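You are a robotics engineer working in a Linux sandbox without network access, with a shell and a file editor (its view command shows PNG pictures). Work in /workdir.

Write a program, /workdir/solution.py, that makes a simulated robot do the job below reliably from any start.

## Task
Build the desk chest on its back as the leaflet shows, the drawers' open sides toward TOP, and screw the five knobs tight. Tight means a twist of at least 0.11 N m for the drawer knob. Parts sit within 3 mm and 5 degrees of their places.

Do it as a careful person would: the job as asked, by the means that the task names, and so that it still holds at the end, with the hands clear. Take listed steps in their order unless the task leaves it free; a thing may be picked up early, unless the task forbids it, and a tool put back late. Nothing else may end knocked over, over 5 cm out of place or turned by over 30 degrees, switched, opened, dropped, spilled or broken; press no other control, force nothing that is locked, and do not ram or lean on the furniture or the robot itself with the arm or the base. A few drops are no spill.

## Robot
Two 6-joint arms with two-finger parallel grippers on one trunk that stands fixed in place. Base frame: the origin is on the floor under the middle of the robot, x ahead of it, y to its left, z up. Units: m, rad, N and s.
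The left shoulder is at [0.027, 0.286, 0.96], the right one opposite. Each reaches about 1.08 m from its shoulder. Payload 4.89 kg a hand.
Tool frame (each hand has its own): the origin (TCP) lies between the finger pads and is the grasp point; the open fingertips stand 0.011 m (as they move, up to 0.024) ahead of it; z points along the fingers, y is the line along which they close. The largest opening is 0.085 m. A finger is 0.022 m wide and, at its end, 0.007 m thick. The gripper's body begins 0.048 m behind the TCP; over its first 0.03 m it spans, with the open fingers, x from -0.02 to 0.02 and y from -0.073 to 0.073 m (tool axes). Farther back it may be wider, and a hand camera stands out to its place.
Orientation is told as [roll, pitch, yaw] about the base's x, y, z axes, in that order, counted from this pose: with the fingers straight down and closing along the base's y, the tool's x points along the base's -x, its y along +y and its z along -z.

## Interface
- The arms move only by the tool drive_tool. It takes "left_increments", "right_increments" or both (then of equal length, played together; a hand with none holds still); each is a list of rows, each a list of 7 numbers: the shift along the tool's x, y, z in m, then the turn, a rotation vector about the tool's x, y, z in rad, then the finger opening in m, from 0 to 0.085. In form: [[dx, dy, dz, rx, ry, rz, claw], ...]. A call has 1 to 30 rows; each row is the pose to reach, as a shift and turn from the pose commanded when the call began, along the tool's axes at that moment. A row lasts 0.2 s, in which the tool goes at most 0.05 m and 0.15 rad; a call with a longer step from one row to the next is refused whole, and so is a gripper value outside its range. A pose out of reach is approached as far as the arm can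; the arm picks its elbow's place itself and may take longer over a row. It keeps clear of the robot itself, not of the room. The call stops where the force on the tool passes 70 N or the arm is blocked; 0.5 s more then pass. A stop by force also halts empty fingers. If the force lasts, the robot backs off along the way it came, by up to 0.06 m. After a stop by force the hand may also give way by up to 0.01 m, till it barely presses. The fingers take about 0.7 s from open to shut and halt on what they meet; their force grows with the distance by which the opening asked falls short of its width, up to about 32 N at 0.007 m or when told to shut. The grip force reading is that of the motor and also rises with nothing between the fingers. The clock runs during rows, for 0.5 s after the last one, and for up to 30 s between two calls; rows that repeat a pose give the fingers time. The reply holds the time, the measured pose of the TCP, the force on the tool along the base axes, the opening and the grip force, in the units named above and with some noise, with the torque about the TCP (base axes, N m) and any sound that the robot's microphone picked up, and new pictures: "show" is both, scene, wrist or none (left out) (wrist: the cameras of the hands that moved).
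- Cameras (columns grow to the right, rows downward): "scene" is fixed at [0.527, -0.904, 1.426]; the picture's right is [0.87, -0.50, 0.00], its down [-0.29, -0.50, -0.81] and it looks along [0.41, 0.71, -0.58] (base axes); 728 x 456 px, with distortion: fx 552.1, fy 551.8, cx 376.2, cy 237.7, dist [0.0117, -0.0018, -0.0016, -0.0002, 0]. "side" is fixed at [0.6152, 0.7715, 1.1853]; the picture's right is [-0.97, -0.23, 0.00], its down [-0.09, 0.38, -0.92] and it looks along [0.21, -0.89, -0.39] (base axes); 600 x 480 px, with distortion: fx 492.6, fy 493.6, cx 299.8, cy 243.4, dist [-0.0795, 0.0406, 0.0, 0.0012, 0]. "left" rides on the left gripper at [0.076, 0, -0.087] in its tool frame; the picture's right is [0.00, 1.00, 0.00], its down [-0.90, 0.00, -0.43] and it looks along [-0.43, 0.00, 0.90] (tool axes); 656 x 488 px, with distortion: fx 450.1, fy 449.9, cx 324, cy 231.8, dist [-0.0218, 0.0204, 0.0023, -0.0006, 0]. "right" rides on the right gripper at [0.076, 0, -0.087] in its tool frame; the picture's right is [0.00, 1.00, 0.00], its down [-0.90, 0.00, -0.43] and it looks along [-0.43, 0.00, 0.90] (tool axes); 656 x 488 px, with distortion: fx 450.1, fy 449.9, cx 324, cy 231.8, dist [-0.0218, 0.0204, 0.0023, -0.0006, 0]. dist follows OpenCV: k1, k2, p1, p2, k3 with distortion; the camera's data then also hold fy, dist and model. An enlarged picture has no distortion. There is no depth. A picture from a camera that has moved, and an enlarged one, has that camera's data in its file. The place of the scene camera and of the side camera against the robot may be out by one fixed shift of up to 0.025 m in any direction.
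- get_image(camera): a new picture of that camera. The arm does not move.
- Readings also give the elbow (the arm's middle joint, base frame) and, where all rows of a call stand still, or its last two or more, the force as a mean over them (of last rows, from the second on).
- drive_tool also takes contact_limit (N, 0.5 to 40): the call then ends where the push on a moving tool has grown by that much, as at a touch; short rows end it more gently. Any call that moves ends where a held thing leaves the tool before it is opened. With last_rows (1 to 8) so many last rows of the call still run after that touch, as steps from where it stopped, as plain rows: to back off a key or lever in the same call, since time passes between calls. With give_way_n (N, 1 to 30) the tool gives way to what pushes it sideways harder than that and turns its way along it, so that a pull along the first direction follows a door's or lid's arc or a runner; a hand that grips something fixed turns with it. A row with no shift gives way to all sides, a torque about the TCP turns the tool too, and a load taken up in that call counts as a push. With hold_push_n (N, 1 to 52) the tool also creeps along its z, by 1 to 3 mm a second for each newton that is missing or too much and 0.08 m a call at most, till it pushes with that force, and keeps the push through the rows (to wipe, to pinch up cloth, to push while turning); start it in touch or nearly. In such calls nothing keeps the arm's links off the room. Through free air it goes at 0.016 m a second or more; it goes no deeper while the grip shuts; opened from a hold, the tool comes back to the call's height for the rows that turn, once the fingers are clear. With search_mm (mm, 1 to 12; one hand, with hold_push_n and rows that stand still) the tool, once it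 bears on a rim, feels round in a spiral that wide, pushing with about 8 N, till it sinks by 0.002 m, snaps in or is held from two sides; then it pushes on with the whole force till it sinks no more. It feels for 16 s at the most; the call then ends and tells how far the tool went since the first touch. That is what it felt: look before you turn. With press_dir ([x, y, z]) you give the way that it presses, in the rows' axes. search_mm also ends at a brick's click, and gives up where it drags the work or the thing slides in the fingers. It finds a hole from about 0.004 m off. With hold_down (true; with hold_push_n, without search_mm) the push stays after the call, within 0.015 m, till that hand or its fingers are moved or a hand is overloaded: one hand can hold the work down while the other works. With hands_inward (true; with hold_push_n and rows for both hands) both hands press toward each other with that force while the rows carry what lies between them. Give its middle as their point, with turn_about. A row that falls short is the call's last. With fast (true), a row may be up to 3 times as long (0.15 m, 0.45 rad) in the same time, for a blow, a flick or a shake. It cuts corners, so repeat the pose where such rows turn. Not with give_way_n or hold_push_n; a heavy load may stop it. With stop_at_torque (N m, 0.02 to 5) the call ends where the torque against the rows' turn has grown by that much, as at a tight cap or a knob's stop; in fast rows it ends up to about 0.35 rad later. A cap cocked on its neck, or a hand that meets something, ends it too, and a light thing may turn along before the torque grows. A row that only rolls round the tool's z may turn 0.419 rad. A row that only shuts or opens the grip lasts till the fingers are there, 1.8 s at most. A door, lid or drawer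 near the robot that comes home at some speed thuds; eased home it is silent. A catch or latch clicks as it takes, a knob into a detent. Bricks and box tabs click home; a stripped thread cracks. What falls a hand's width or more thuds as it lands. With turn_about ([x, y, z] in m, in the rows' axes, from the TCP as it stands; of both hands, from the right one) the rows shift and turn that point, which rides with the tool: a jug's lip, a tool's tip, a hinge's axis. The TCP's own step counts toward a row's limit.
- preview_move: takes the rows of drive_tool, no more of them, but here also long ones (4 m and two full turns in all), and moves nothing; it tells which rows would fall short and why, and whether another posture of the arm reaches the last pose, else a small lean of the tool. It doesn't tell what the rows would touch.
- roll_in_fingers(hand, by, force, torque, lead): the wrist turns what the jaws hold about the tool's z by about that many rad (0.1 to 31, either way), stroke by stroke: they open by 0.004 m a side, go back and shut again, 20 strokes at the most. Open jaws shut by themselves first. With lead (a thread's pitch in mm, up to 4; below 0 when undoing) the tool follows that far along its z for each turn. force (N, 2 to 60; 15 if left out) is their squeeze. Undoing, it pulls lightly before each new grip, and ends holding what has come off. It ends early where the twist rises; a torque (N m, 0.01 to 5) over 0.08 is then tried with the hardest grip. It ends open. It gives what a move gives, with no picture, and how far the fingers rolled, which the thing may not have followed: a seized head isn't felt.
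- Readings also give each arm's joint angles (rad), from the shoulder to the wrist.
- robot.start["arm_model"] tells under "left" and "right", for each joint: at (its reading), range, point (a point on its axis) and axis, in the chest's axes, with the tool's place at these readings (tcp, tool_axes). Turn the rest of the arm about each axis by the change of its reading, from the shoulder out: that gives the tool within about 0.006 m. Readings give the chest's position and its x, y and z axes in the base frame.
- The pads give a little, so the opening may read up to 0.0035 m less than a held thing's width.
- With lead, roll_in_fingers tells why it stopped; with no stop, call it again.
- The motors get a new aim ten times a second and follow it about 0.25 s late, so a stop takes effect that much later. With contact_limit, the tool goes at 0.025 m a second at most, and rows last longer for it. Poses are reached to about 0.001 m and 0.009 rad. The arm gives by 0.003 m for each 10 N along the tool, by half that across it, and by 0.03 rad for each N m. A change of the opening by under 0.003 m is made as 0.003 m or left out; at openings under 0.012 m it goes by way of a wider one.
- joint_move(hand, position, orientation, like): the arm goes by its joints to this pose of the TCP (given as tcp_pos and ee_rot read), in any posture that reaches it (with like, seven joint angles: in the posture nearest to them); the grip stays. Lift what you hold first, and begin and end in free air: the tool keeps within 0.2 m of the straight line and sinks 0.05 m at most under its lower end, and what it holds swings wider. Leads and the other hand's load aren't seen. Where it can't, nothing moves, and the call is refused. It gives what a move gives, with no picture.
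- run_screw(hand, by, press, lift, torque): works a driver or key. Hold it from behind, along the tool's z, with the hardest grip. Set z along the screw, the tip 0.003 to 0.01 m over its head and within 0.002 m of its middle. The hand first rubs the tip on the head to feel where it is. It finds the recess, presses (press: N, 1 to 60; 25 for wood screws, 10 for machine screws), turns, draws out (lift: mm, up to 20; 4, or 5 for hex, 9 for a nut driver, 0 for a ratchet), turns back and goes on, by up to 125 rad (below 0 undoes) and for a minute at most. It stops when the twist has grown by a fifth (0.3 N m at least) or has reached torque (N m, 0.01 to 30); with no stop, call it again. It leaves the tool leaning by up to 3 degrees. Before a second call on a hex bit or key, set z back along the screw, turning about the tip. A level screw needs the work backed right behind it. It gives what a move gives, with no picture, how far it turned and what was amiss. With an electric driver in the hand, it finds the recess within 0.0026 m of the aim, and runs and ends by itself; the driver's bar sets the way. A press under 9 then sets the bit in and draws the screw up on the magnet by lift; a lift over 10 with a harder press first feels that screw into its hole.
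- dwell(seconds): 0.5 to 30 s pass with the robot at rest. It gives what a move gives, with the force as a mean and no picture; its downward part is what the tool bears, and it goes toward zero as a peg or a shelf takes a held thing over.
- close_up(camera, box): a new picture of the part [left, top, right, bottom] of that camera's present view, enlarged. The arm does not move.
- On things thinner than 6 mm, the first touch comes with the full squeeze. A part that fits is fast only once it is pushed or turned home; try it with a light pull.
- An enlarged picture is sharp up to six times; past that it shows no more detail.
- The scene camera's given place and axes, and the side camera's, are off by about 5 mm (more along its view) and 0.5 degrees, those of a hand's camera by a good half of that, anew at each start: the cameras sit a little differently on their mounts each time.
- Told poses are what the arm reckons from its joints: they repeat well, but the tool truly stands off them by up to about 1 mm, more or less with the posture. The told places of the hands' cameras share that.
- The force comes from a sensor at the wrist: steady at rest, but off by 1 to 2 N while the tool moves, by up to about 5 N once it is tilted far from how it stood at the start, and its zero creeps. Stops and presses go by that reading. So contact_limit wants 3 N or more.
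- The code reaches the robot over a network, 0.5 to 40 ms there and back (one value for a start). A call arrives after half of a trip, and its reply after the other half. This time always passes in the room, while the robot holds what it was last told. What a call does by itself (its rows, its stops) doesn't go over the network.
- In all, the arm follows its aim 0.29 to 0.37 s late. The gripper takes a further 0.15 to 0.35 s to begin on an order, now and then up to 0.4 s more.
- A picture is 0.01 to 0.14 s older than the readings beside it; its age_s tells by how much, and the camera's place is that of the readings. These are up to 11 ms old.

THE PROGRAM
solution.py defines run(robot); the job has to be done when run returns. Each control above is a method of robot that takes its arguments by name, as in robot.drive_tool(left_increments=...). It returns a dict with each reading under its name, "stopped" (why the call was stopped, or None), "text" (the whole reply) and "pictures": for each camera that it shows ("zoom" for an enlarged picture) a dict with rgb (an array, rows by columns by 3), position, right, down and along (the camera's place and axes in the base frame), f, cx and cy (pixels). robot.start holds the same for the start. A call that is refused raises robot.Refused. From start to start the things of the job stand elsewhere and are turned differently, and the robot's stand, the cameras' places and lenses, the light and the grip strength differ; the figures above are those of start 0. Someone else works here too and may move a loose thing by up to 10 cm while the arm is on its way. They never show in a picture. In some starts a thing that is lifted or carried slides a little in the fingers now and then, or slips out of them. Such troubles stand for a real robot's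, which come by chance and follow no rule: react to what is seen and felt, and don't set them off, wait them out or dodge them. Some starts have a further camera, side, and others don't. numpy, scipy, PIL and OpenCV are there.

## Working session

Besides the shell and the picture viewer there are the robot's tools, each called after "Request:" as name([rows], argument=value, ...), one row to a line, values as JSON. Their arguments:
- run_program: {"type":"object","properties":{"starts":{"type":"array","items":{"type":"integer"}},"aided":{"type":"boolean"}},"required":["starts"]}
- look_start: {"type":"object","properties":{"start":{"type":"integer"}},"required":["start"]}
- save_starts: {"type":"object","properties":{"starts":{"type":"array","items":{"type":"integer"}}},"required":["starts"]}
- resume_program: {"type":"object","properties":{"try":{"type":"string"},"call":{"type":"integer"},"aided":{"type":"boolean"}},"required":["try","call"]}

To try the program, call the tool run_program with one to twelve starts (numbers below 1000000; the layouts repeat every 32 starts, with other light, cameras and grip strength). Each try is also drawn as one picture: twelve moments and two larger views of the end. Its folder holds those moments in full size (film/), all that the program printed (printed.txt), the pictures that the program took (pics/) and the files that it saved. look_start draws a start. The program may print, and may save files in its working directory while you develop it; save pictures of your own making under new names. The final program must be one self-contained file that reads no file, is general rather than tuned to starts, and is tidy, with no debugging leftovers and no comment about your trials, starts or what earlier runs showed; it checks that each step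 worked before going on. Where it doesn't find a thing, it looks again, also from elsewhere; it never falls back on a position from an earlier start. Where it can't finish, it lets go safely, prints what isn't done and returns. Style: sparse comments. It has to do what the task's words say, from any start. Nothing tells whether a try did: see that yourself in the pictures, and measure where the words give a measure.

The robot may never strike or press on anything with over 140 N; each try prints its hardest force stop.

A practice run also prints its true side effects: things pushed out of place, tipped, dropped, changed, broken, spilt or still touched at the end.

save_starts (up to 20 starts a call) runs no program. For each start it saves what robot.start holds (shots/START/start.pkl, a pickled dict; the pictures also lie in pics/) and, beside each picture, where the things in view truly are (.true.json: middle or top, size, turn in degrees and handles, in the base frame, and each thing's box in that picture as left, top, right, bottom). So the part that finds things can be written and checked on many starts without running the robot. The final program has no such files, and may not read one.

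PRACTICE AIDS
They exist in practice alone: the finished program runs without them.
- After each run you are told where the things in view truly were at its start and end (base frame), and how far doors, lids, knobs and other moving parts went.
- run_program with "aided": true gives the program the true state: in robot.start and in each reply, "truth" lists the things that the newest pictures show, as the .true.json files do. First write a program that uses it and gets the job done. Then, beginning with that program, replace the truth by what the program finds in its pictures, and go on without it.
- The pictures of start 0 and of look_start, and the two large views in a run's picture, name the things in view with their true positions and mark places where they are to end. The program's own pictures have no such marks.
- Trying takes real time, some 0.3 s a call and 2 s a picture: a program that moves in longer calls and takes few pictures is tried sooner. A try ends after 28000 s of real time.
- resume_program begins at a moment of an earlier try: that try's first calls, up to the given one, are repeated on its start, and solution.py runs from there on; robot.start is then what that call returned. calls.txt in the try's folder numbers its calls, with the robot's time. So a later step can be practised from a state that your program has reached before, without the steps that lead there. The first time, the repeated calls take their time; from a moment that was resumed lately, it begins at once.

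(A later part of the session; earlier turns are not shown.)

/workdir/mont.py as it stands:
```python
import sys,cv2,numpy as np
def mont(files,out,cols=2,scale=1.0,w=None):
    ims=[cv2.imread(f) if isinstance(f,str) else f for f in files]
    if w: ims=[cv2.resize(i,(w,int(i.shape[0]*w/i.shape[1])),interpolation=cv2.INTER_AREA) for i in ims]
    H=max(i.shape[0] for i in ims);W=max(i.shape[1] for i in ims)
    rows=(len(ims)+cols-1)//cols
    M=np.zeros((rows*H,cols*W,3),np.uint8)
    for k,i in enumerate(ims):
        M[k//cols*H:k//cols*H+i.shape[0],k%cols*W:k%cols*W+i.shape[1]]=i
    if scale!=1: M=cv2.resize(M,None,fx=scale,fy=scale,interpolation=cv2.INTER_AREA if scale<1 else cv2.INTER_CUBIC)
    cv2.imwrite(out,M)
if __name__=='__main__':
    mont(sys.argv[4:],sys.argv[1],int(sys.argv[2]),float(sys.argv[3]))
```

```bash
cd /workdir; ls -R runs/003_start0 | head -70; cat runs/003_start0/calls.txt; cat runs/003_start0/printed.txt | head -60
```

```text
runs/003_start0:
a0.pkl
a0.png
a1.pkl
a1.png
b0.pkl
b0.png
b1.pkl
b1.png
b2.pkl
b2.png
b3.pkl
b3.png
b4.pkl
b4.png
b5.pkl
b5.png
calls.txt
film
film.png
pics
printed.txt
solution.py

runs/003_start0/film:
00_0s.png
01_0s.png
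02_0s.png
03_7s.png
04_7s.png
05_7s.png
06_7s.png
07_7s.png
08_7s.png
09_12s.png
10_12s.png
11_12s.png

runs/003_start0/pics:
000_left.json
000_left.png
000_right.json
000_right.png
000_scene.json
000_scene.png
000_side.json
000_side.png
003_left.json
003_left.png
004_zoom.json
004_zoom.png
006_left.json
006_left.png
008_left.json
008_left.png
010_left.json
010_left.png
013_left.json
013_left.png
015_left.json
015_left.png
017_left.json
017_left.png
1 1.3 s joint_move
2 3.2 s joint_move
3 3.2 s get_image
4 3.2 s close_up
5 4.7 s joint_move
6 4.7 s get_image
7 4.8 s get_image
8 4.8 s get_image
9 7.5 s joint_move
10 7.5 s get_image
11 11.9 s joint_move
12 12.0 s get_image
13 12.0 s get_image
time: 1.3
left_tcp_pos: [0.5712, 0.1575, 1.0415]
left_ee_rot: [0.0, 0.0, 0.0]
left_force: [0.8, 0.5, -0.7]
left_moment: [-0.08, 0.11, 0.01]
left_opening: 0.0853
left_grasp_force: 0.0
left_joint angles: [0.239, 0.185, 0.0, 1.628, 1.813, 1.571, 0.237]
left_elbow: [0.134, 0.395, 1.3781]
right_tcp_pos: [0.6, -0.4004, 1.0507]
right_ee_rot: [0.004, -0.002, -0.002]
right_force: [-0.5, 0.4, -0.1]
right_moment: [-0.05, -0.05, 0.01]
right_opening: 0.0853
right_grasp_force: 0.1
right_joint angles: [-0.216, 0.098, 0.0, 1.705, 1.805, 1.567, -0.213]
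right_elbow: [0.1018, -0.4221, 1.3831]
chest position: [-0
time: 3.2
left_tcp_pos: [0.8798, 0.0001, 1.0495]
left_ee_rot: [0.005, -0.498, -0.005]
left_force: [1.7, 0.0, -1.1]
left_moment: [0.02, 0.14, -0.03]
left_opening: 0.0853
left_grasp_force: 0.2
left_joint angles: [0.374, 0.883, 0.0, 0.721, 2.07, 1.749, 0.328]
left_elbow: [0.3629, 0.293, 1.23]
right_tcp_pos: [0.5999, -0.4006, 1.0504]
right_ee_rot: [0.0, 0.0, -0.002]
right_force: [-0.2, 0.5, -0.2]
right_moment: [-0.05, -0.01, 0.01]
right_opening: 0.0853
right_grasp_force: 0.1
right_joint angles: [-0.215, 0.099, 0.0, 1.705, 1.805, 1.571, -0.213]
right_elbow: [0.1031, -0.422, 1.3829]
chest position: 
taken
1.43 times; it has an f, cx and cy of its own
time: 4.7
left_tcp_pos: [0.8605, 0.2203, 1.0005]
left_ee_rot: [-0.002, -0.004, 0.002]
left_force: [0.2, 0.4, -0.2]
left_moment: [-0.05, 0.03, 0.02]
left_opening: 0.0853
left_grasp_force: 0.1
left_joint angles: [0.082, 0.857, 0.0, 0.703, 1.564, 1.569, 0.084]
left_elbow: [0.38, 0.3872, 1.2381]
right_tcp_pos: [0.6005, -0.3997, 1.0501]
right_ee_rot: [0.0, 0.0, 0.0]
right_force: [0.0, 0.2, -0.2]
right_moment: [-0.01, 0.02, 0.0]
right_opening: 0.0853
right_grasp_force: 0.0
right_joint angles: [-0.213, 0.099, 0.0, 1.703, 1.805, 1.571, -0.213]
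right_elbow: [0.1031, -0.422, 1.3829]
chest position: [-0.
refused it found no way there; nothing moved
refused it found no way there; nothing moved
time: 7.5
left_tcp_pos: [0.85, 0.2196, 0.9505]
```

View /workdir/runs/003_start0/a1.png

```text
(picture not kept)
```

```bash
cd /workdir; python3 mont.py tmp/m.png 2 1 runs/003_start0/{a0,b0,b3,b4}.png
```

```text
(no output)
```

View /workdir/tmp/m.png

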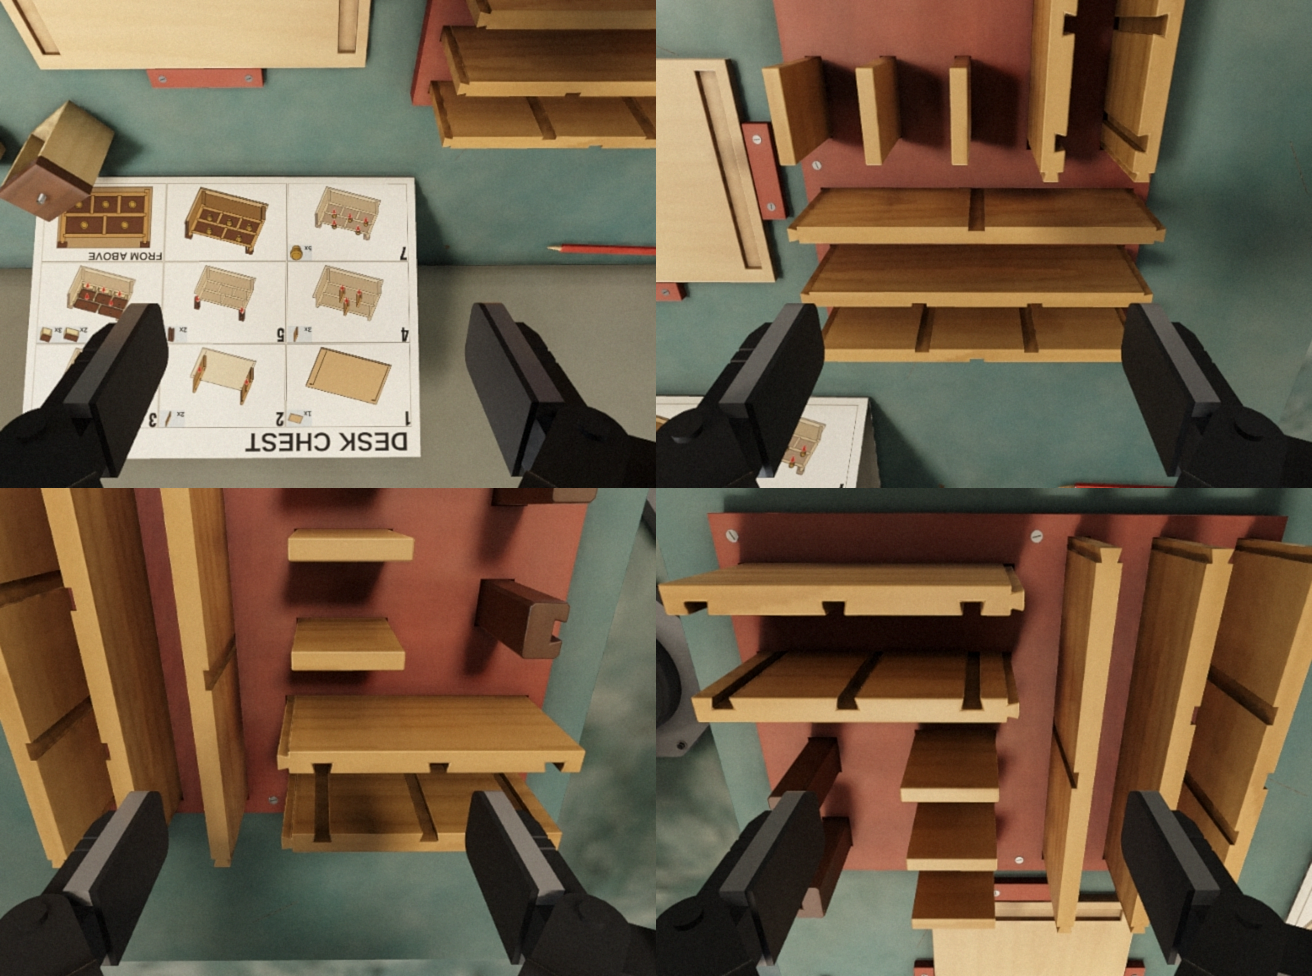

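```bash
cd /workdir; cat > solution.py <<'E'
import numpy as np, cv2, pickle
def run(robot):
    def save(name,p):
        cv2.imwrite(name+'.png',p['rgb'][:,:,::-1])
        pickle.dump(p,open(name+'.pkl','wb'))
    def jm(h,p,o):
        try:
            r=robot.joint_move(hand=h,position=p,orientation=o)
        except robot.Refused as e: print('refused',e)
    def pic(h,n):
        r=robot.get_image(camera=h); save(n,r['pictures'][h]); return r
    def zoom(h,n,box):
        r=robot.close_up(camera=h,box=box); save(n,r['pictures']['zoom']); return r
    jm('right',[0.6,-0.4,1.05],[0,0,0])
    jm('left',[0.88,-0.07,1.05],[0,-0.85,0])
    r=pic('left','a0')
    jm('left',[0.88,-0.07,1.12],[0,-0.75,0])
    r=pic('left','a1')
    k=0
    for j in range(3):
      for i in range(3):
        zoom('left','z%d'%k,[130+i*125,40+j*90,130+i*125+150,40+j*90+112]); k+=1
E
```

```text
(no output)
```

Request:
run_program(starts=[0])

```text
start 0: the program ran to its end; ended at 5 s after 14 calls; force stops 0; side effects: none; picture: runs/004_start0/film.png
truly, at the start (base frame, m): chest side middle [0.79, 0.32, 0.789], turned 90.0 degrees; chest side middle [0.789, 0.265, 0.789], turned -90.0 degrees; chest top middle [0.96, 0.22, 0.787], turned -90.0 degrees; chest shelf middle [1.01, 0.22, 0.787], turned -90.0 degrees; chest floor middle [0.91, 0.22, 0.787], turned -90.0 degrees; drawer divider middle [0.835, 0.21, 0.786], turned -90.0 degrees; drawer divider middle [0.835, 0.158, 0.786], turned -90.0 degrees; drawer divider middle [0.835, 0.106, 0.786], turned -90.0 degrees; chest foot middle [0.74, 0.195, 0.787], turned -90.0 degrees; chest foot middle [0.74, 0.125, 0.787], turned -90.0 degrees; small drawer middle [1.075, -0.25, 0.787], turned -55.0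 degrees; small drawer middle [0.794, -0.46, 0.787], turned 157.0 degrees; small drawer middle [0.903, -0.335, 0.787], turned -67.0 degrees; wide drawer middle [1.073, -0.386, 0.787], turned -89.0 degrees; wide drawer middle [0.961, -0.44, 0.787], turned -156.0 degrees; drawer knob middle [0.785, -0.311, 0.751], turned 155.0 degrees
truly, at the end (base frame, m): chest side middle [0.79, 0.32, 0.789], turned 90.0 degrees; chest side middle [0.789, 0.265, 0.789], turned -90.0 degrees; chest top middle [0.96, 0.22, 0.787], turned -90.0 degrees; chest shelf middle [1.01, 0.22, 0.787], turned -90.0 degrees; chest floor middle [0.91, 0.22, 0.787], turned -90.0 degrees; drawer divider middle [0.835, 0.21, 0.786], turned -90.0 degrees; drawer divider middle [0.835, 0.158, 0.786], turned -90.0 degrees; drawer divider middle [0.835, 0.106, 0.786], turned -90.0 degrees; chest foot middle [0.74, 0.195, 0.787], turned -90.0 degrees; chest foot middle [0.74, 0.125, 0.787], turned -90.0 degrees; small drawer middle [1.075, -0.25, 0.787], turned -55.0 degrees; small drawer middle [0.794, -0.46, 0.787], turned 157.0 degrees; small drawer middle [0.903, -0.335, 0.787], turned -67.0 degrees; wide drawer middle [1.073, -0.386, 0.787], turned -89.0 degrees; wide drawer middle [0.961, -0.44, 0.787], turned -156.0 degrees; drawer knob middle [0.785, -0.311, 0.751], turned 155.0 degrees
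```

```bash
cd /workdir; python3 - <<'E'
import cv2
from mont import mont
d='runs/004_start0/'
mont([cv2.rotate(cv2.imread(d+'z%d.png'%k),cv2.ROTATE_180) for k in range(8,-1,-1)],'tmp/m.png',3)
mont([cv2.rotate(cv2.imread(d+'a%d.png'%k),cv2.ROTATE_180) for k in range(2)],'tmp/m2.png',2)
E
```

```text
(no output)
```

View /workdir/tmp/m.png

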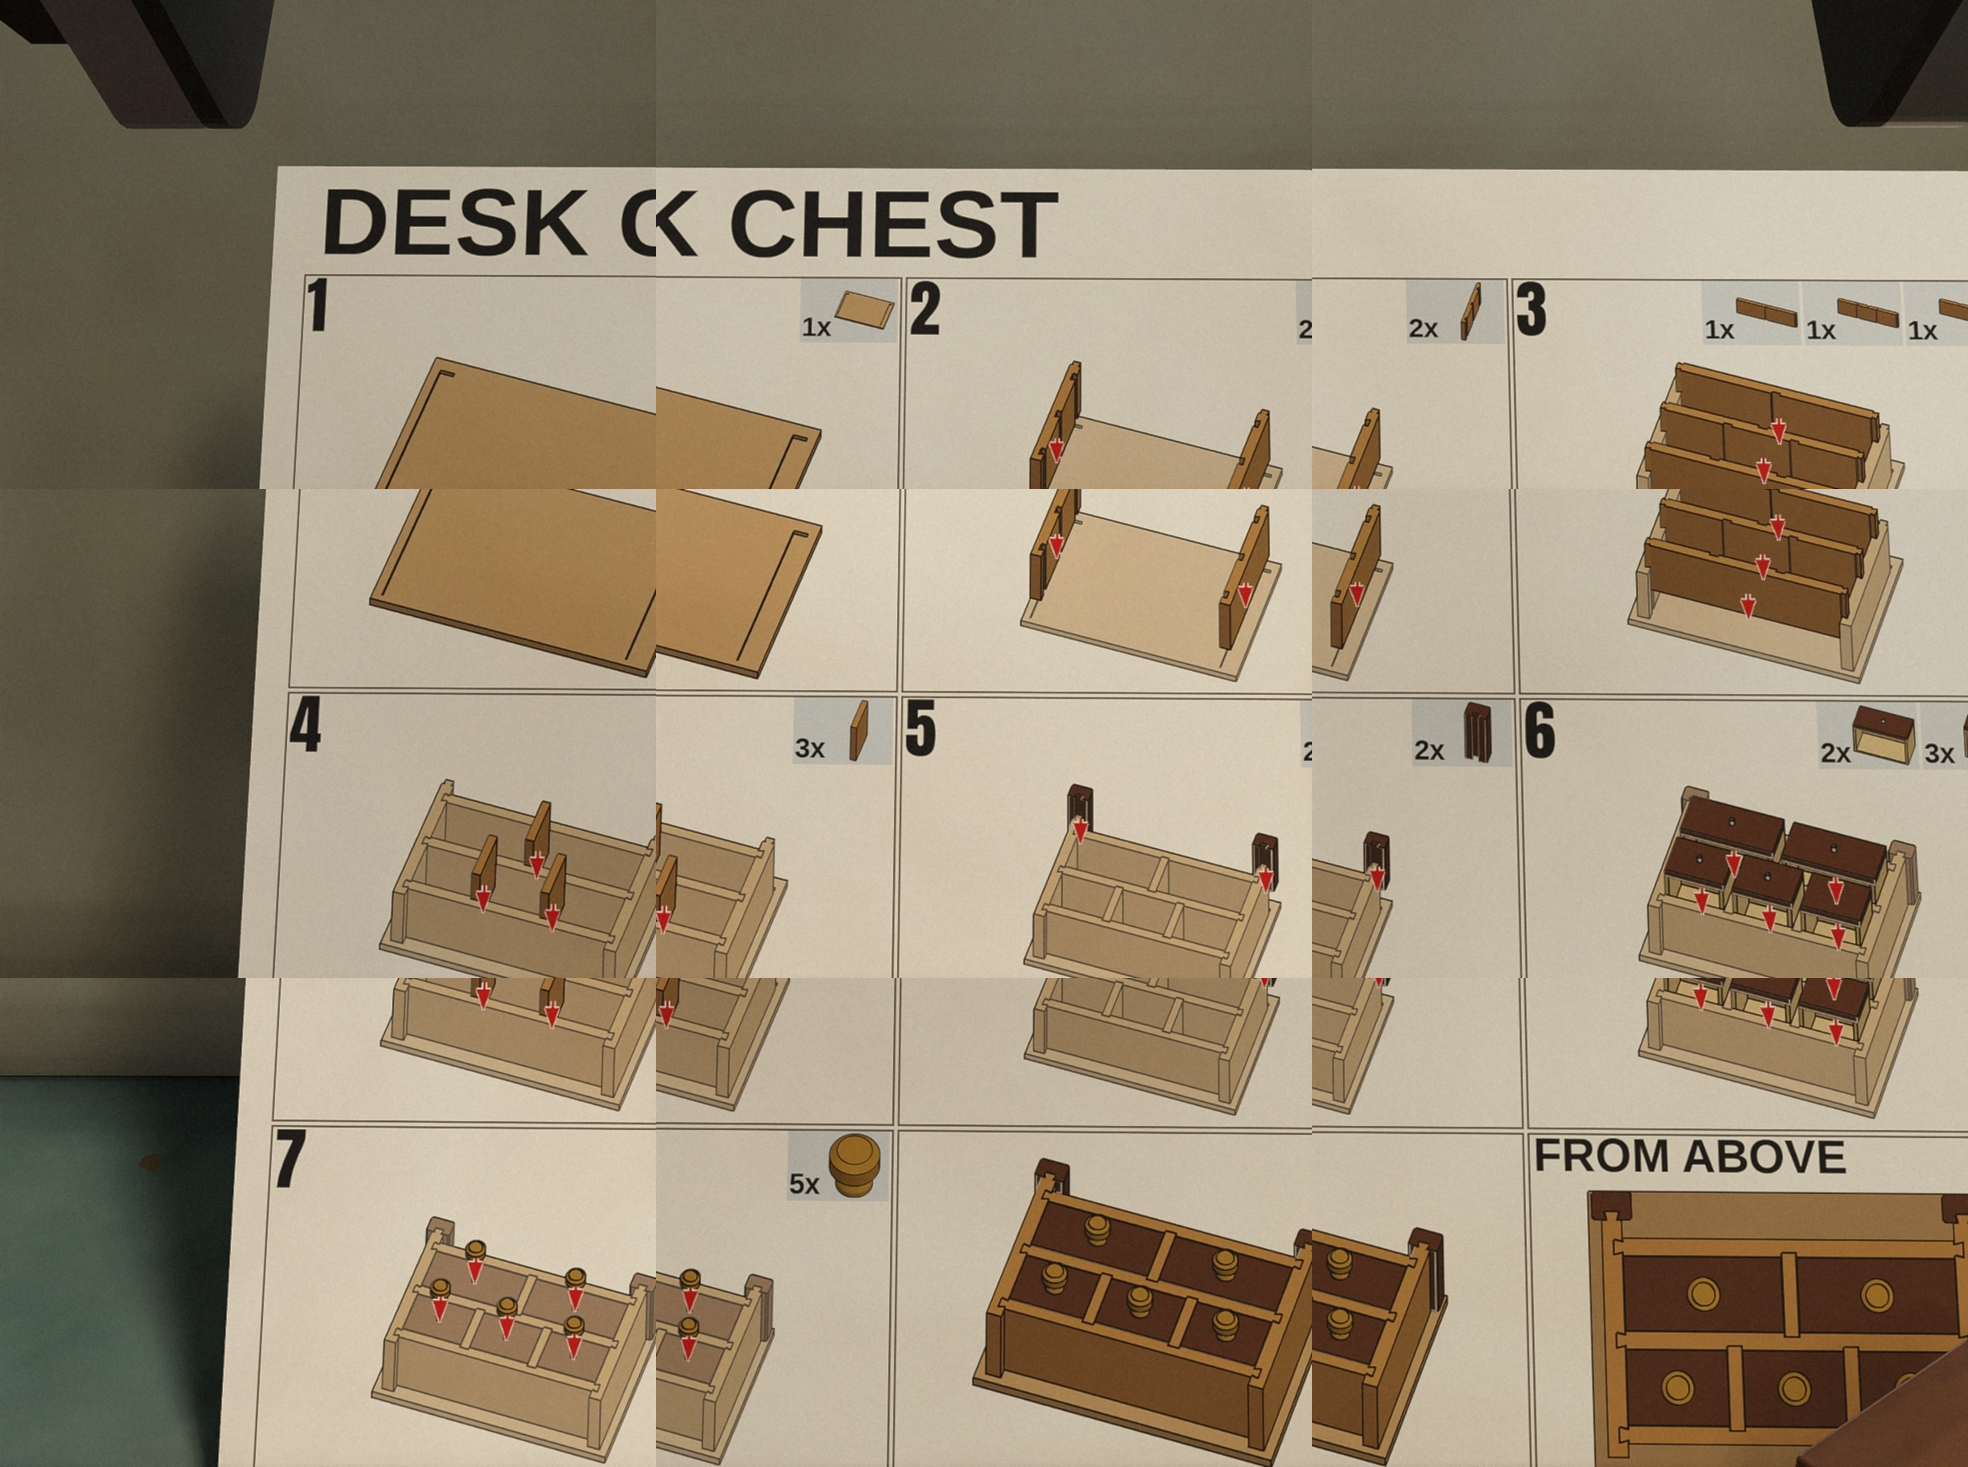

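View /workdir/tmp/m2.png

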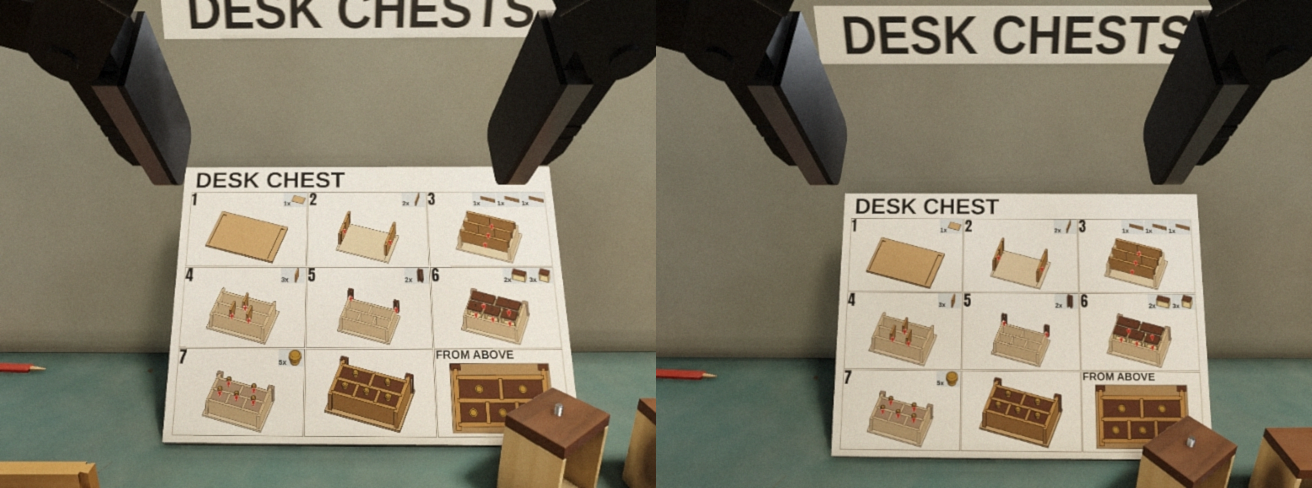

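```bash
cd /workdir; cat > an.py <<'E'
import numpy as np, cv2, json, pickle, glob
def load(path):
    if path.endswith('.pkl'): return pickle.load(open(path,'rb'))
    p=json.load(open(path[:-4]+'.json')); p={k:(np.array(v,float) if isinstance(v,list) else v) for k,v in p.items()}
    p['rgb']=cv2.imread(path)[:,:,::-1].copy(); return p
def proj(p,X):
    X=np.asarray(X,float); d=X-p['position']
    z=d@p['along']; x=d@p['right']/z; y=d@p['down']/z
    k=p.get('dist')
    if k is not None:
        r2=x*x+y*y; s=1+k[0]*r2+k[1]*r2*r2+k[4]*r2**3
        x,y=x*s+2*k[2]*x*y+k[3]*(r2+2*x*x),y*s+k[2]*(r2+2*y*y)+2*k[3]*x*y
    return np.stack([p['f']*x+p['cx'],p.get('fy',p['f'])*y+p['cy']],-1)
def ray(p,uv):
    uv=np.asarray(uv,float).reshape(-1,1,2)
    K=np.array([[p['f'],0,p['cx']],[0,p.get('fy',p['f']),p['cy']],[0,0,1]])
    n=cv2.undistortPoints(uv,K,p.get('dist')).reshape(-1,2)
    return n[:,:1]*p['right']+n[:,1:]*p['down']+p['along']
def back(p,uv,z):
    d=ray(p,uv); return p['position']+d*((z-p['position'][2])/d[:,2])[:,None]
def rect(p,z,x0,x1,y0,y1,res,grid=None):
    """rows: x increasing downward; cols: y increasing to the right"""
    xs=np.arange(x0,x1,res); ys=np.arange(y0,y1,res)
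    X,Y=np.meshgrid(xs,ys,indexing='ij')
    uv=proj(p,np.stack([X,Y,np.full_like(X,z)],-1)).astype(np.float32)
    im=cv2.remap(p['rgb'],uv[...,0],uv[...,1],cv2.INTER_CUBIC)[:,:,::-1].copy()
    if grid:
        for x in np.arange(np.ceil(x0/grid)*grid,x1,grid):
            r=int(round((x-x0)/res)); cv2.line(im,(0,r),(12,r),(0,255,255),1); cv2.putText(im,'%.3f'%x,(14,r+4),0,0.4,(0,255,255),1)
            for y in np.arange(np.ceil(y0/grid)*grid,y1,grid):
                c=int(round((y-y0)/res)); cv2.circle(im,(c,r),1,(255,255,0),-1)
        for y in np.arange(np.ceil(y0/grid)*grid,y1,grid):
            c=int(round((y-y0)/res)); cv2.line(im,(c,0),(c,12),(0,255,255),1); cv2.putText(im,'%.3f'%y,(c-16,24),0,0.4,(0,255,255),1)
    return im
def truth(s):
    T={}
    for f in glob.glob(f'/workdir/shots/{s}/pics/*.true.json'):
        for t in json.load(open(f))['things']: T[(t['name'],tuple(t['centre']))]=t
    return [T[k] for k in sorted(T)]
E
python3 - <<'E'
from an import *
from mont import mont
ims=[]
for s in range(16):
    T=truth(s); f=[t for t in T if t['name']=='chest floor'][0]['centre']
    dx,dy=f[0]-0.91,f[1]-0.22
    p=load(f'shots/{s}/pics/000_scene.png')
    im=rect(p,0.75,0.62+dx,1.2+dx,-0.7+dy,0.5+dy,0.002)
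    cv2.putText(im,f'{s} {dx:.2f} {dy:.2f}',(5,20),0,0.6,(0,255,255),2)
    ims.append(im)
    print(s,round(dx,2),round(dy,2),[(t['name'][0],t['centre'][:2]) for t in T if 'drawer' in t['name'] and 'div' not in t['name']], len(glob.glob(f'shots/{s}/pics/*.png')))
mont(ims,'tmp/m.png',3)
E
```

```text
0 0.0 0.0 [('d', [0.785, -0.311]), ('s', [0.794, -0.46]), ('s', [0.903, -0.335]), ('s', [1.075, -0.25]), ('w', [0.961, -0.44]), ('w', [1.073, -0.386])] 4
1 -0.05 0.0 [('d', [0.71, -0.202]), ('s', [0.651, -0.451]), ('s', [0.693, -0.07]), ('s', [0.858, -0.515]), ('w', [0.92, -0.416]), ('w', [1.019, -0.565])] 4
2 -0.05 0.05 [('d', [0.64, -0.094]), ('s', [0.718, -0.328]), ('s', [1.027, -0.236]), ('s', [1.047, -0.357]), ('w', [0.877, -0.308]), ('w', [0.996, -0.524])] 4
3 -0.05 0.05 [('d', [0.768, -0.238]), ('s', [0.683, -0.185]), ('s', [0.746, -0.351]), ('s', [1.055, -0.276]), ('w', [0.778, -0.437]), ('w', [0.891, -0.299])] 4
4 0.0 0.0 [('d', [0.915, -0.313]), ('s', [0.719, -0.545]), ('s', [0.737, -0.28]), ('s', [0.905, -0.402]), ('w', [0.887, -0.576]), ('w', [1.131, -0.428])] 4
5 0.0 0.05 [('d', [0.714, -0.547]), ('s', [0.721, -0.239]), ('s', [0.787, -0.391]), ('s', [0.886, -0.292]), ('w', [1.062, -0.293]), ('w', [1.127, -0.492])] 4
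6 -0.05 0.1 [('d', [0.827, -0.231]), ('s', [0.678, -0.018]), ('s', [0.785, -0.491]), ('s', [0.926, -0.513]), ('w', [0.731, -0.238]), ('w', [0.926, -0.304])] 4
7 -0.05 0.05 [('d', [0.684, -0.001]), ('s', [0.742, -0.41]), ('s', [0.83, -0.512]), ('s', [1.019, -0.145]), ('w', [0.912, -0.29]), ('w', [1.039, -0.443])] 4
8 -0.05 0.0 [('d', [0.93, -0.366]), ('s', [0.691, -0.423]), ('s', [0.8, -0.639]), ('s', [1.012, -0.58]), ('w', [0.996, -0.308]), ('w', [1.119, -0.372])] 4
9 -0.05 0.15 [('d', [0.719, -0.356]), ('s', [0.696, -0.26]), ('s', [0.801, -0.199]), ('s', [0.809, -0.475]), ('w', [0.993, -0.331]), ('w', [1.065, -0.126])] 4
10 -0.05 0.05 [('d', [0.677, -0.016]), ('s', [0.805, -0.406]), ('s', [0.919, -0.316]), ('s', [1.049, -0.332]), ('w', [0.906, -0.493]), ('w', [1.025, -0.205])] 4
11 -0.05 0.0 [('d', [0.708, -0.309]), ('s', [0.671, -0.452]), ('s', [0.866, -0.474]), ('s', [1.037, -0.408]), ('w', [0.84, -0.36]), ('w', [0.869, -0.645])] 4
12 -0.05 0.05 [('d', [0.696, -0.09]), ('s', [0.682, -0.163]), ('s', [0.826, -0.481]), ('s', [0.859, -0.322]), ('w', [1.0, -0.278]), ('w', [1.01, -0.452])] 4
13 -0.05 0.05 [('d', [0.653, -0.021]), ('s', [0.678, -0.442]), ('s', [0.786, -0.588]), ('s', [0.84, -0.379]), ('w', [0.995, -0.257]), ('w', [1.008, -0.458])] 4
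14 -0.05 0.0 [('d', [0.687, -0.178]), ('s', [0.724, -0.577]), ('s', [0.932, -0.651]), ('s', [1.012, -0.107]), ('w', [0.953, -0.366]), ('w', [0.999, -0.505])] 4
15 -0.05 0.1 [('d', [0.907, -0.421]), ('s', [0.666, -0.109]), ('s', [0.805, -0.4]), ('s', [0.982, -0.458]), ('w', [0.877, -0.257]), ('w', [1.071, -0.323])] 4
```

View /workdir/tmp/m.png

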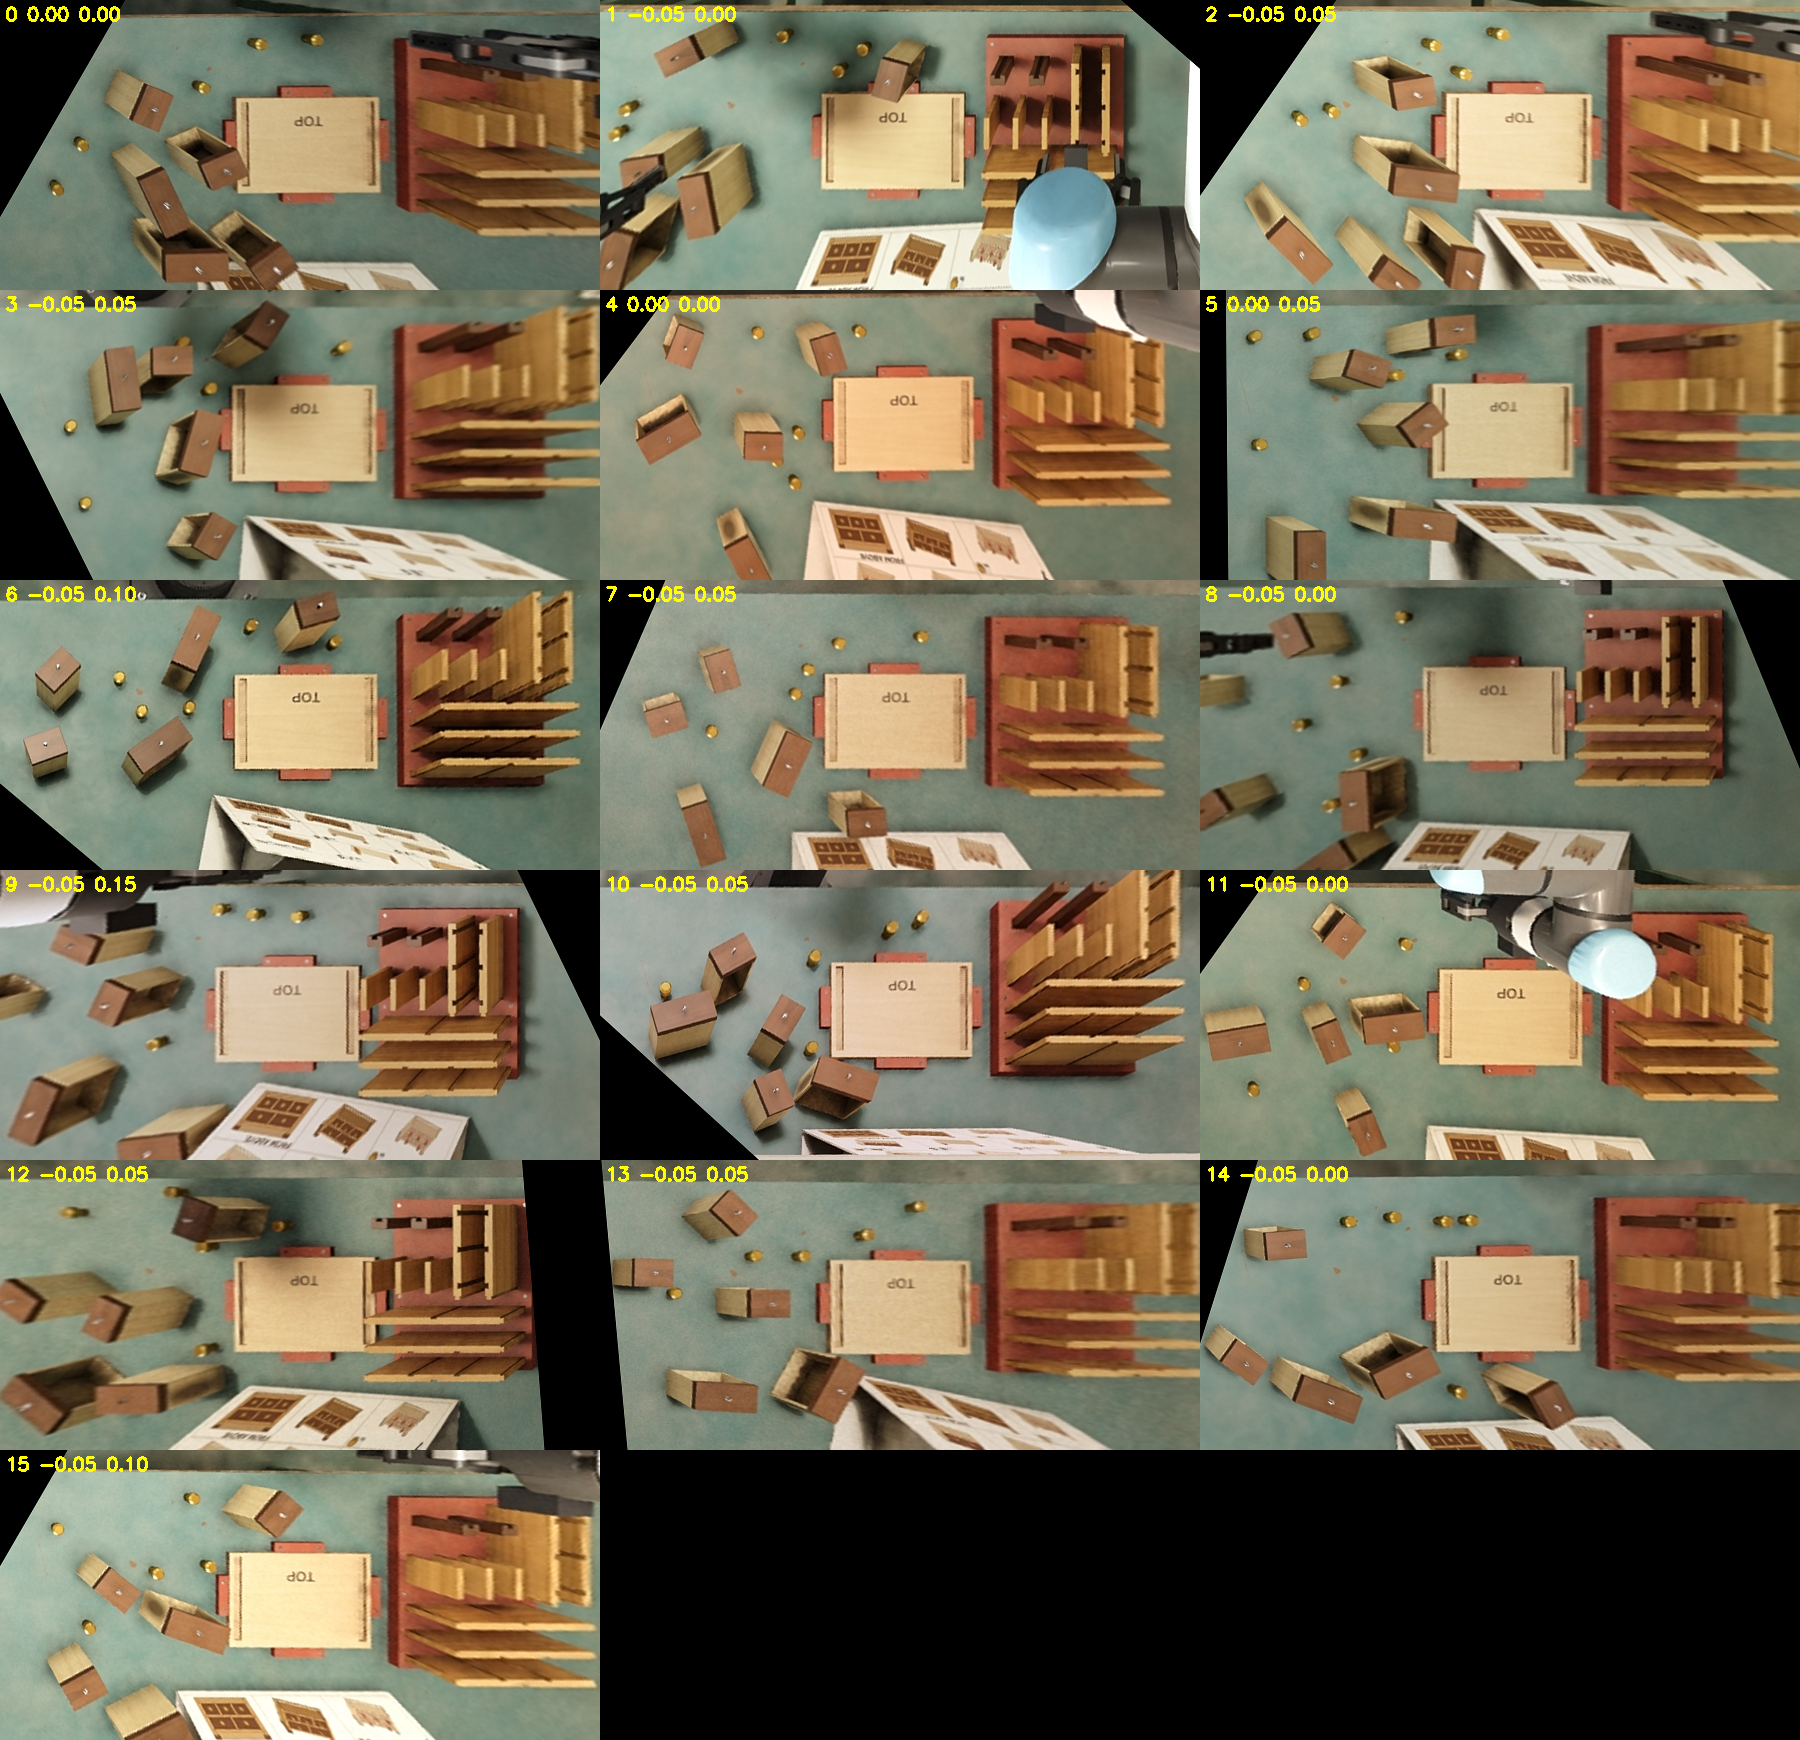

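```bash
cd /workdir; cat > core0.py <<'E'
import numpy as np, cv2, pickle
from scipy.spatial.transform import Rotation as Rot
DOWN=np.diag([-1.,1,-1])
def rv(v): return Rot.from_rotvec(v).as_matrix()
def logr(R): return Rot.from_matrix(R).as_rotvec()
def rot(rpy): return Rot.from_euler('xyz',rpy).as_matrix()@DOWN
def rpy(R): return Rot.from_matrix(R@DOWN).as_euler('xyz')
def pose(p,R):
    T=np.eye(4); T[:3,:3]=R; T[:3,3]=p; return T
def ik(hand,T):
    s=1 if hand=='left' else -1
    z=T[:3,2]; W=T[:3,3]-0.242*z-[0.06,0.42*s,0.96]
    rho=np.hypot(W[0],W[1]); phi=np.arctan2(W[1],W[0])-np.arcsin(-0.134*s/rho)
    u=np.array([np.cos(phi),np.sin(phi),0]); n=np.array([-u[1],u[0],0])
    a=np.cross(z,n); a/=np.linalg.norm(a)
    P=W-0.1*a; r,h=P@u,P[2]; d=np.hypot(r,h)
    q4=np.arccos(np.clip((d*d-0.425**2-0.392**2)/(2*0.425*0.392),-1,1))
    q2=np.arctan2(r,h)-np.arctan2(0.392*np.sin(q4),0.425+0.392*np.cos(q4))
    q5=q2+q4+np.arctan2(a[2],a@u)
    q6=np.arccos(np.clip(-s*(z@n),-1,1))
    q7=s*np.arctan2(T[:3,1]@a*-1,-(T[:3,0]@a))
    return np.array([-s*phi,q2,0,q4,q5,q6,q7]),0.817-d
class Arm:
    def __init__(s,robot,hand):
        s.robot,s.hand=robot,hand; s.read(robot.start); s.cmd=s.T.copy(); s.claw=0.085
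    def read(s,r):
        h=s.hand; s.r=r
        s.T=pose(r[h+'_tcp_pos'],rot(r[h+'_ee_rot'])); s.F=np.array(r[h+'_force']); s.M=np.array(r[h+'_moment'])
        s.gap=r[h+'_opening']; s.q=np.array(r[h+'_joint angles']); s.gf=r[h+'_grasp_force']
    def rows(s,Ts,claw=None,**kw):
        if claw is not None: s.claw=claw
        for i in range(0,len(Ts),30):
            inv=np.linalg.inv(s.cmd); D=[inv@T for T in Ts[i:i+30]]
            r=s.robot.drive_tool(**{s.hand+'_increments':[[*map(float,d[:3,3]),*map(float,logr(d[:3,:3])),float(s.claw)] for d in D]},**kw)
            s.read(r)
            if r['stopped']: s.cmd=s.T.copy(); return r
            s.cmd=Ts[i:i+30][-1].copy()
        return r
    def line(s,A,B,step=0.04,turn=0.13):
        w=logr(A[:3,:3].T@B[:3,:3]); d=B[:3,3]-A[:3,3]
        n=max(1,int(np.ceil(max(np.linalg.norm(d)/step,np.linalg.norm(w)/turn))))
        return [pose(A[:3,3]+d*t,A[:3,:3]@rv(w*t)) for t in np.arange(1,n+1)/n]
    def move(s,*Ts,step=0.04,turn=0.13,hold=0,**kw):
        L=[];A=s.cmd
        for B in Ts: L+=s.line(A,B,step,turn); A=B
        return s.rows(L+[A]*hold,**kw)
    def err(s):
        return np.round(np.r_[s.T[:3,3]-s.cmd[:3,3],logr(s.T[:3,:3]@s.cmd[:3,:3].T)]*1000,1)
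    def pic(s):
        r=s.robot.get_image(camera=s.hand); s.read(r) if s.hand+'_tcp_pos' in r else None; return r['pictures'][s.hand]
def save(name,p,**kw):
    cv2.imwrite(name+'.png',p['rgb'][:,:,::-1]); pickle.dump({**p,**kw},open(name+'.pkl','wb'))
def proj(p,X):
    d=np.asarray(X,float)-p['position']; z=d@p['along']
    return np.stack([p['f']*(d@p['right'])/z+p['cx'],p['f']*(d@p['down'])/z+p['cy']],-1)
def zoom_at(robot,hand,p,X,k):
    u,v=proj(p,X); w,h=656/k/2,488/k/2
    u=np.clip(u,w,656-w); v=np.clip(v,h,488-h)
    return robot.close_up(camera=hand,box=[int(u-w),int(v-h),int(u+w),int(v+h)])['pictures']['zoom']
E
cat > exp.py <<'E'
def run(robot):
    L,R=Arm(robot,'left'),Arm(robot,'right')
    for A in (L,R): print(A.q, np.round(ik(A.hand,A.T)[0],3))
    def view(A,name,p,o,zs=()):
        T=pose(p,rot(o)); q,m=ik(A.hand,T)
        r=A.move(T,hold=2)
        print(name,r['stopped'],A.err(),A.q,np.round(q,3),round(m,3))
        im=A.pic(); save(name,im,T=A.T); print('   ',A.err())
        for k,(X,z) in enumerate(zs): save(name+'_z%d'%k,zoom_at(robot,A.hand,im,X,z),T=A.T)
    R.move(pose([0.6,-0.45,1.05],rot([0,0,0])))
    # rack, start 1
    view(L,'r0',[0.80,0.29,0.93],[0,0,0],[([0.70,0.29,0.834],2),([0.74,0.29,0.834],2),([0.80,0.29,0.834],2),([0.86,0.34,0.829],4)])
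    view(L,'r1',[0.76,0.16,0.93],[0,0,0],[([0.69,0.16,0.829],2),([0.69,0.125,0.829],4),([0.785,0.158,0.829],2)])
    view(L,'r2',[0.90,0.33,0.93],[0,0,0],[([0.86,0.34,0.829],5),([0.91,0.34,0.829],4),([0.96,0.26,0.829],4),([0.81,0.29,0.834],3)])
    view(L,'r3',[0.86,0.22,0.93],[0,0,0],[([0.86,0.22,0.829],4),([0.96,0.22,0.829],3),([0.86,0.22,0.76],4)])
    view(L,'r4',[0.86,0.44,0.85],[-0.7,0,-1.57+0.0] if 0 else rpy(rv([-0.6,0,0])@rot([0,0,-1.57])),[([0.86,0.34,0.76],4),([0.91,0.34,0.76],4)])
    L.move(pose([0.8,0.4,1.0],rot([0,0,0])))
    view(R,'p0',[0.84,-0.10,0.98],[0,0,0])
    view(R,'p1',[0.84,-0.22,0.88],[0,0,0],[([0.78,-0.22,0.75],4),([0.93,-0.22,0.75],4)])
    view(R,'p2',[0.85,-0.22,0.88],[0,0,1.57],[([0.78,-0.22,0.75],4),([0.93,-0.22,0.75],4)])
    view(R,'k0',[0.74,-0.2,0.86],[0,0,0],[([0.71,-0.202,0.755],6)])
    view(R,'k1',[0.64,-0.2,0.80],[0,-0.6,0],[([0.71,-0.202,0.752],6)])
    R.move(pose([0.7,-0.25,0.95],rot([0,0,0])))
    view(R,'d0',[0.82,-0.41,0.92],[0,-0.5,0],[([0.92,-0.416,0.83],6),([0.92,-0.416,0.79],2)])
E
cat core0.py exp.py > solution.py
```

```text
(no output)
```

Request:
run_program(starts=[1])

```text
start 1: the program ran to its end; ended at 38 s after 49 calls; force stops 0; side effects: none; picture: runs/005_start1/film.png
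truly, at the start (base frame, m): chest side middle [0.739, 0.32, 0.789], turned 90.0 degrees; chest side middle [0.739, 0.265, 0.789], turned -90.0 degrees; chest top middle [0.91, 0.22, 0.787], turned -90.0 degrees; chest shelf middle [0.96, 0.22, 0.787], turned -90.0 degrees; chest floor middle [0.86, 0.22, 0.787], turned -90.0 degrees; drawer divider middle [0.785, 0.21, 0.786], turned -90.0 degrees; drawer divider middle [0.785, 0.158, 0.786], turned -90.0 degrees; drawer divider middle [0.785, 0.106, 0.786], turned -90.0 degrees; chest foot middle [0.69, 0.195, 0.787], turned -90.0 degrees; chest foot middle [0.69, 0.125, 0.787], turned -90.0 degrees; small drawer middle [0.693, -0.07, 0.787], turned 165.0 degrees; small drawer middle [0.651, -0.451, 0.787], turned -63.0 degrees; small drawer middle [0.858, -0.515, 0.787], turned 99.0 degrees; wide drawer middle [0.92, -0.416, 0.787], turned 11.0 degrees; wide drawer middle [1.019, -0.565, 0.787], turned 165.0 degrees; drawer knob middle [0.71, -0.202, 0.751], turned -125.0 degrees
truly, at the end (base frame, m): chest side middle [0.739, 0.32, 0.789], turned 90.0 degrees; chest side middle [0.739, 0.265, 0.789], turned -90.0 degrees; chest top middle [0.91, 0.22, 0.787], turned -90.0 degrees; chest shelf middle [0.96, 0.22, 0.787], turned -90.0 degrees; chest floor middle [0.86, 0.22, 0.787], turned -90.0 degrees; drawer divider middle [0.785, 0.21, 0.786], turned -90.0 degrees; drawer divider middle [0.785, 0.158, 0.786], turned -90.0 degrees; drawer divider middle [0.785, 0.106, 0.786], turned -90.0 degrees; chest foot middle [0.69, 0.195, 0.787], turned -90.0 degrees; chest foot middle [0.69, 0.125, 0.787], turned -90.0 degrees; small drawer middle [0.693, -0.07, 0.787], turned 165.0 degrees; small drawer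 middle [0.651, -0.451, 0.787], turned -63.0 degrees; small drawer middle [0.858, -0.515, 0.787], turned 99.0 degrees; wide drawer middle [0.92, -0.416, 0.787], turned 11.0 degrees; wide drawer middle [1.019, -0.565, 0.787], turned 165.0 degrees; drawer knob middle [0.71, -0.202, 0.751], turned -125.0 degrees
[-0.003  0.333  0.     1.428  1.761  1.571 -0.003] [-0.004  0.333  0.     1.428  1.761  1.571 -0.003]
[-0.087  0.419  0.     1.393  1.812  1.574 -0.087] [-0.087  0.418  0.     1.393  1.813  1.574 -0.087]
r0 None [-0.3  0.1 -0.2  0.   0.   0. ] [-0.005  0.675  0.     1.206  1.881  1.571 -0.005] [-0.005  0.676  0.     1.204  1.881  1.571 -0.005] 0.143
    [-0.3  0.1 -0.2  0.   0.   0. ]
r1 None [ 0.  -0.5  0.2  0.   0.   0. ] [0.176 0.665 0.    1.223 1.888 1.571 0.176] [0.175 0.665 0.    1.224 1.889 1.571 0.175] 0.148
    [ 0.  -0.5  0.2  0.   0.   0. ]
r2 None [ 0.1  0.1 -0.5  0.   0.   1. ] [-0.052  0.942  0.     0.724  1.667  1.571 -0.052] [-0.053  0.943  0.     0.724  1.667  1.571 -0.053] 0.053
    [ 0.1  0.1 -0.5  0.   0.   1. ]
r3 None [ 0.3 -0.8  0.2  0.   0.   0. ] [0.082 0.876 0.    0.846 1.724 1.571 0.084] [0.082 0.875 0.    0.85  1.725 1.571 0.082] 0.073
    [ 0.3 -0.8  0.2  0.   0.   0. ]
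r4 None [ 0.3 -0.3  0.  -2.  -0.4 -2.9] [-0.358  0.934  0.     1.004  1.698  1.012 -2.   ] [-0.358  0.931  0.     1.007  1.702  1.014 -1.996] 0.101
    [ 0.3 -0.3  0.  -2.  -0.4 -2.9]
p0 None [ 0.2 -0.2 -0.4 -3.  -2.  -0. ] [0.23  0.929 0.    0.623 1.553 1.574 0.23 ] [0.23  0.929 0.    0.622 1.551 1.571 0.23 ] 0.039
    [ 0.2 -0.2 -0.4 -3.  -2.  -0. ]
p1 None [ 0.2 -0.5 -0.3 -2.   0.   0. ] [0.084 0.853 0.    1.021 1.874 1.573 0.084] [0.084 0.853 0.    1.023 1.876 1.571 0.084] 0.104
    [ 0.2 -0.5 -0.3 -2.   0.   0. ]
p2 None [-0.3 -0.4 -0.5  0.   2.  -3. ] [ 0.082  0.88   0.     0.972  1.85   1.571 -1.485] [ 0.083  0.879  0.     0.974  1.853  1.571 -1.487] 0.095
    [-0.3 -0.4 -0.5  0.   2.  -3. ]
k0 None [ 0.3 -0.2 -0.2 -2.  -0.   3. ] [0.124 0.661 0.    1.424 2.087 1.573 0.12 ] [0.124 0.661 0.    1.425 2.087 1.571 0.124] 0.198
    [ 0.3 -0.2 -0.2 -2.  -0.   3. ]
k1 None [ 0.2 -0.6 -0.3  1.6  3.   4.1] [0.183 0.614 0.    2.14  3.342 1.67  0.15 ] [0.186 0.616 0.    2.139 3.346 1.676 0.154] 0.423
    [ 0.2 -0.6 -0.3  1.6  3.   4.1]
d0 None [ 0.  -0.8 -0.1 -4.4  3.   2.6] [-0.194  0.564  0.     1.644  2.698  1.482 -0.175] [-0.194  0.564  0.     1.646  2.702  1.478 -0.171] 0.261
    [ 0.  -0.8 -0.1 -4.4  3.   2.6]
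```

```bash
cd /workdir; d=runs/005_start1; python3 mont.py tmp/m.png 3 1 $d/{r0_z0,r0_z2,r1_z1,r2_z0,r2_z2,r2_z3,r3_z0,r4,r4_z0}.png;  python3 mont.py tmp/m2.png 3 1 $d/{p0,p1_z0,p1_z1,p2_z0,p2_z1,k0_z0,k1_z0,d0_z0,d0_z1}.png
```

```text
(no output)
```

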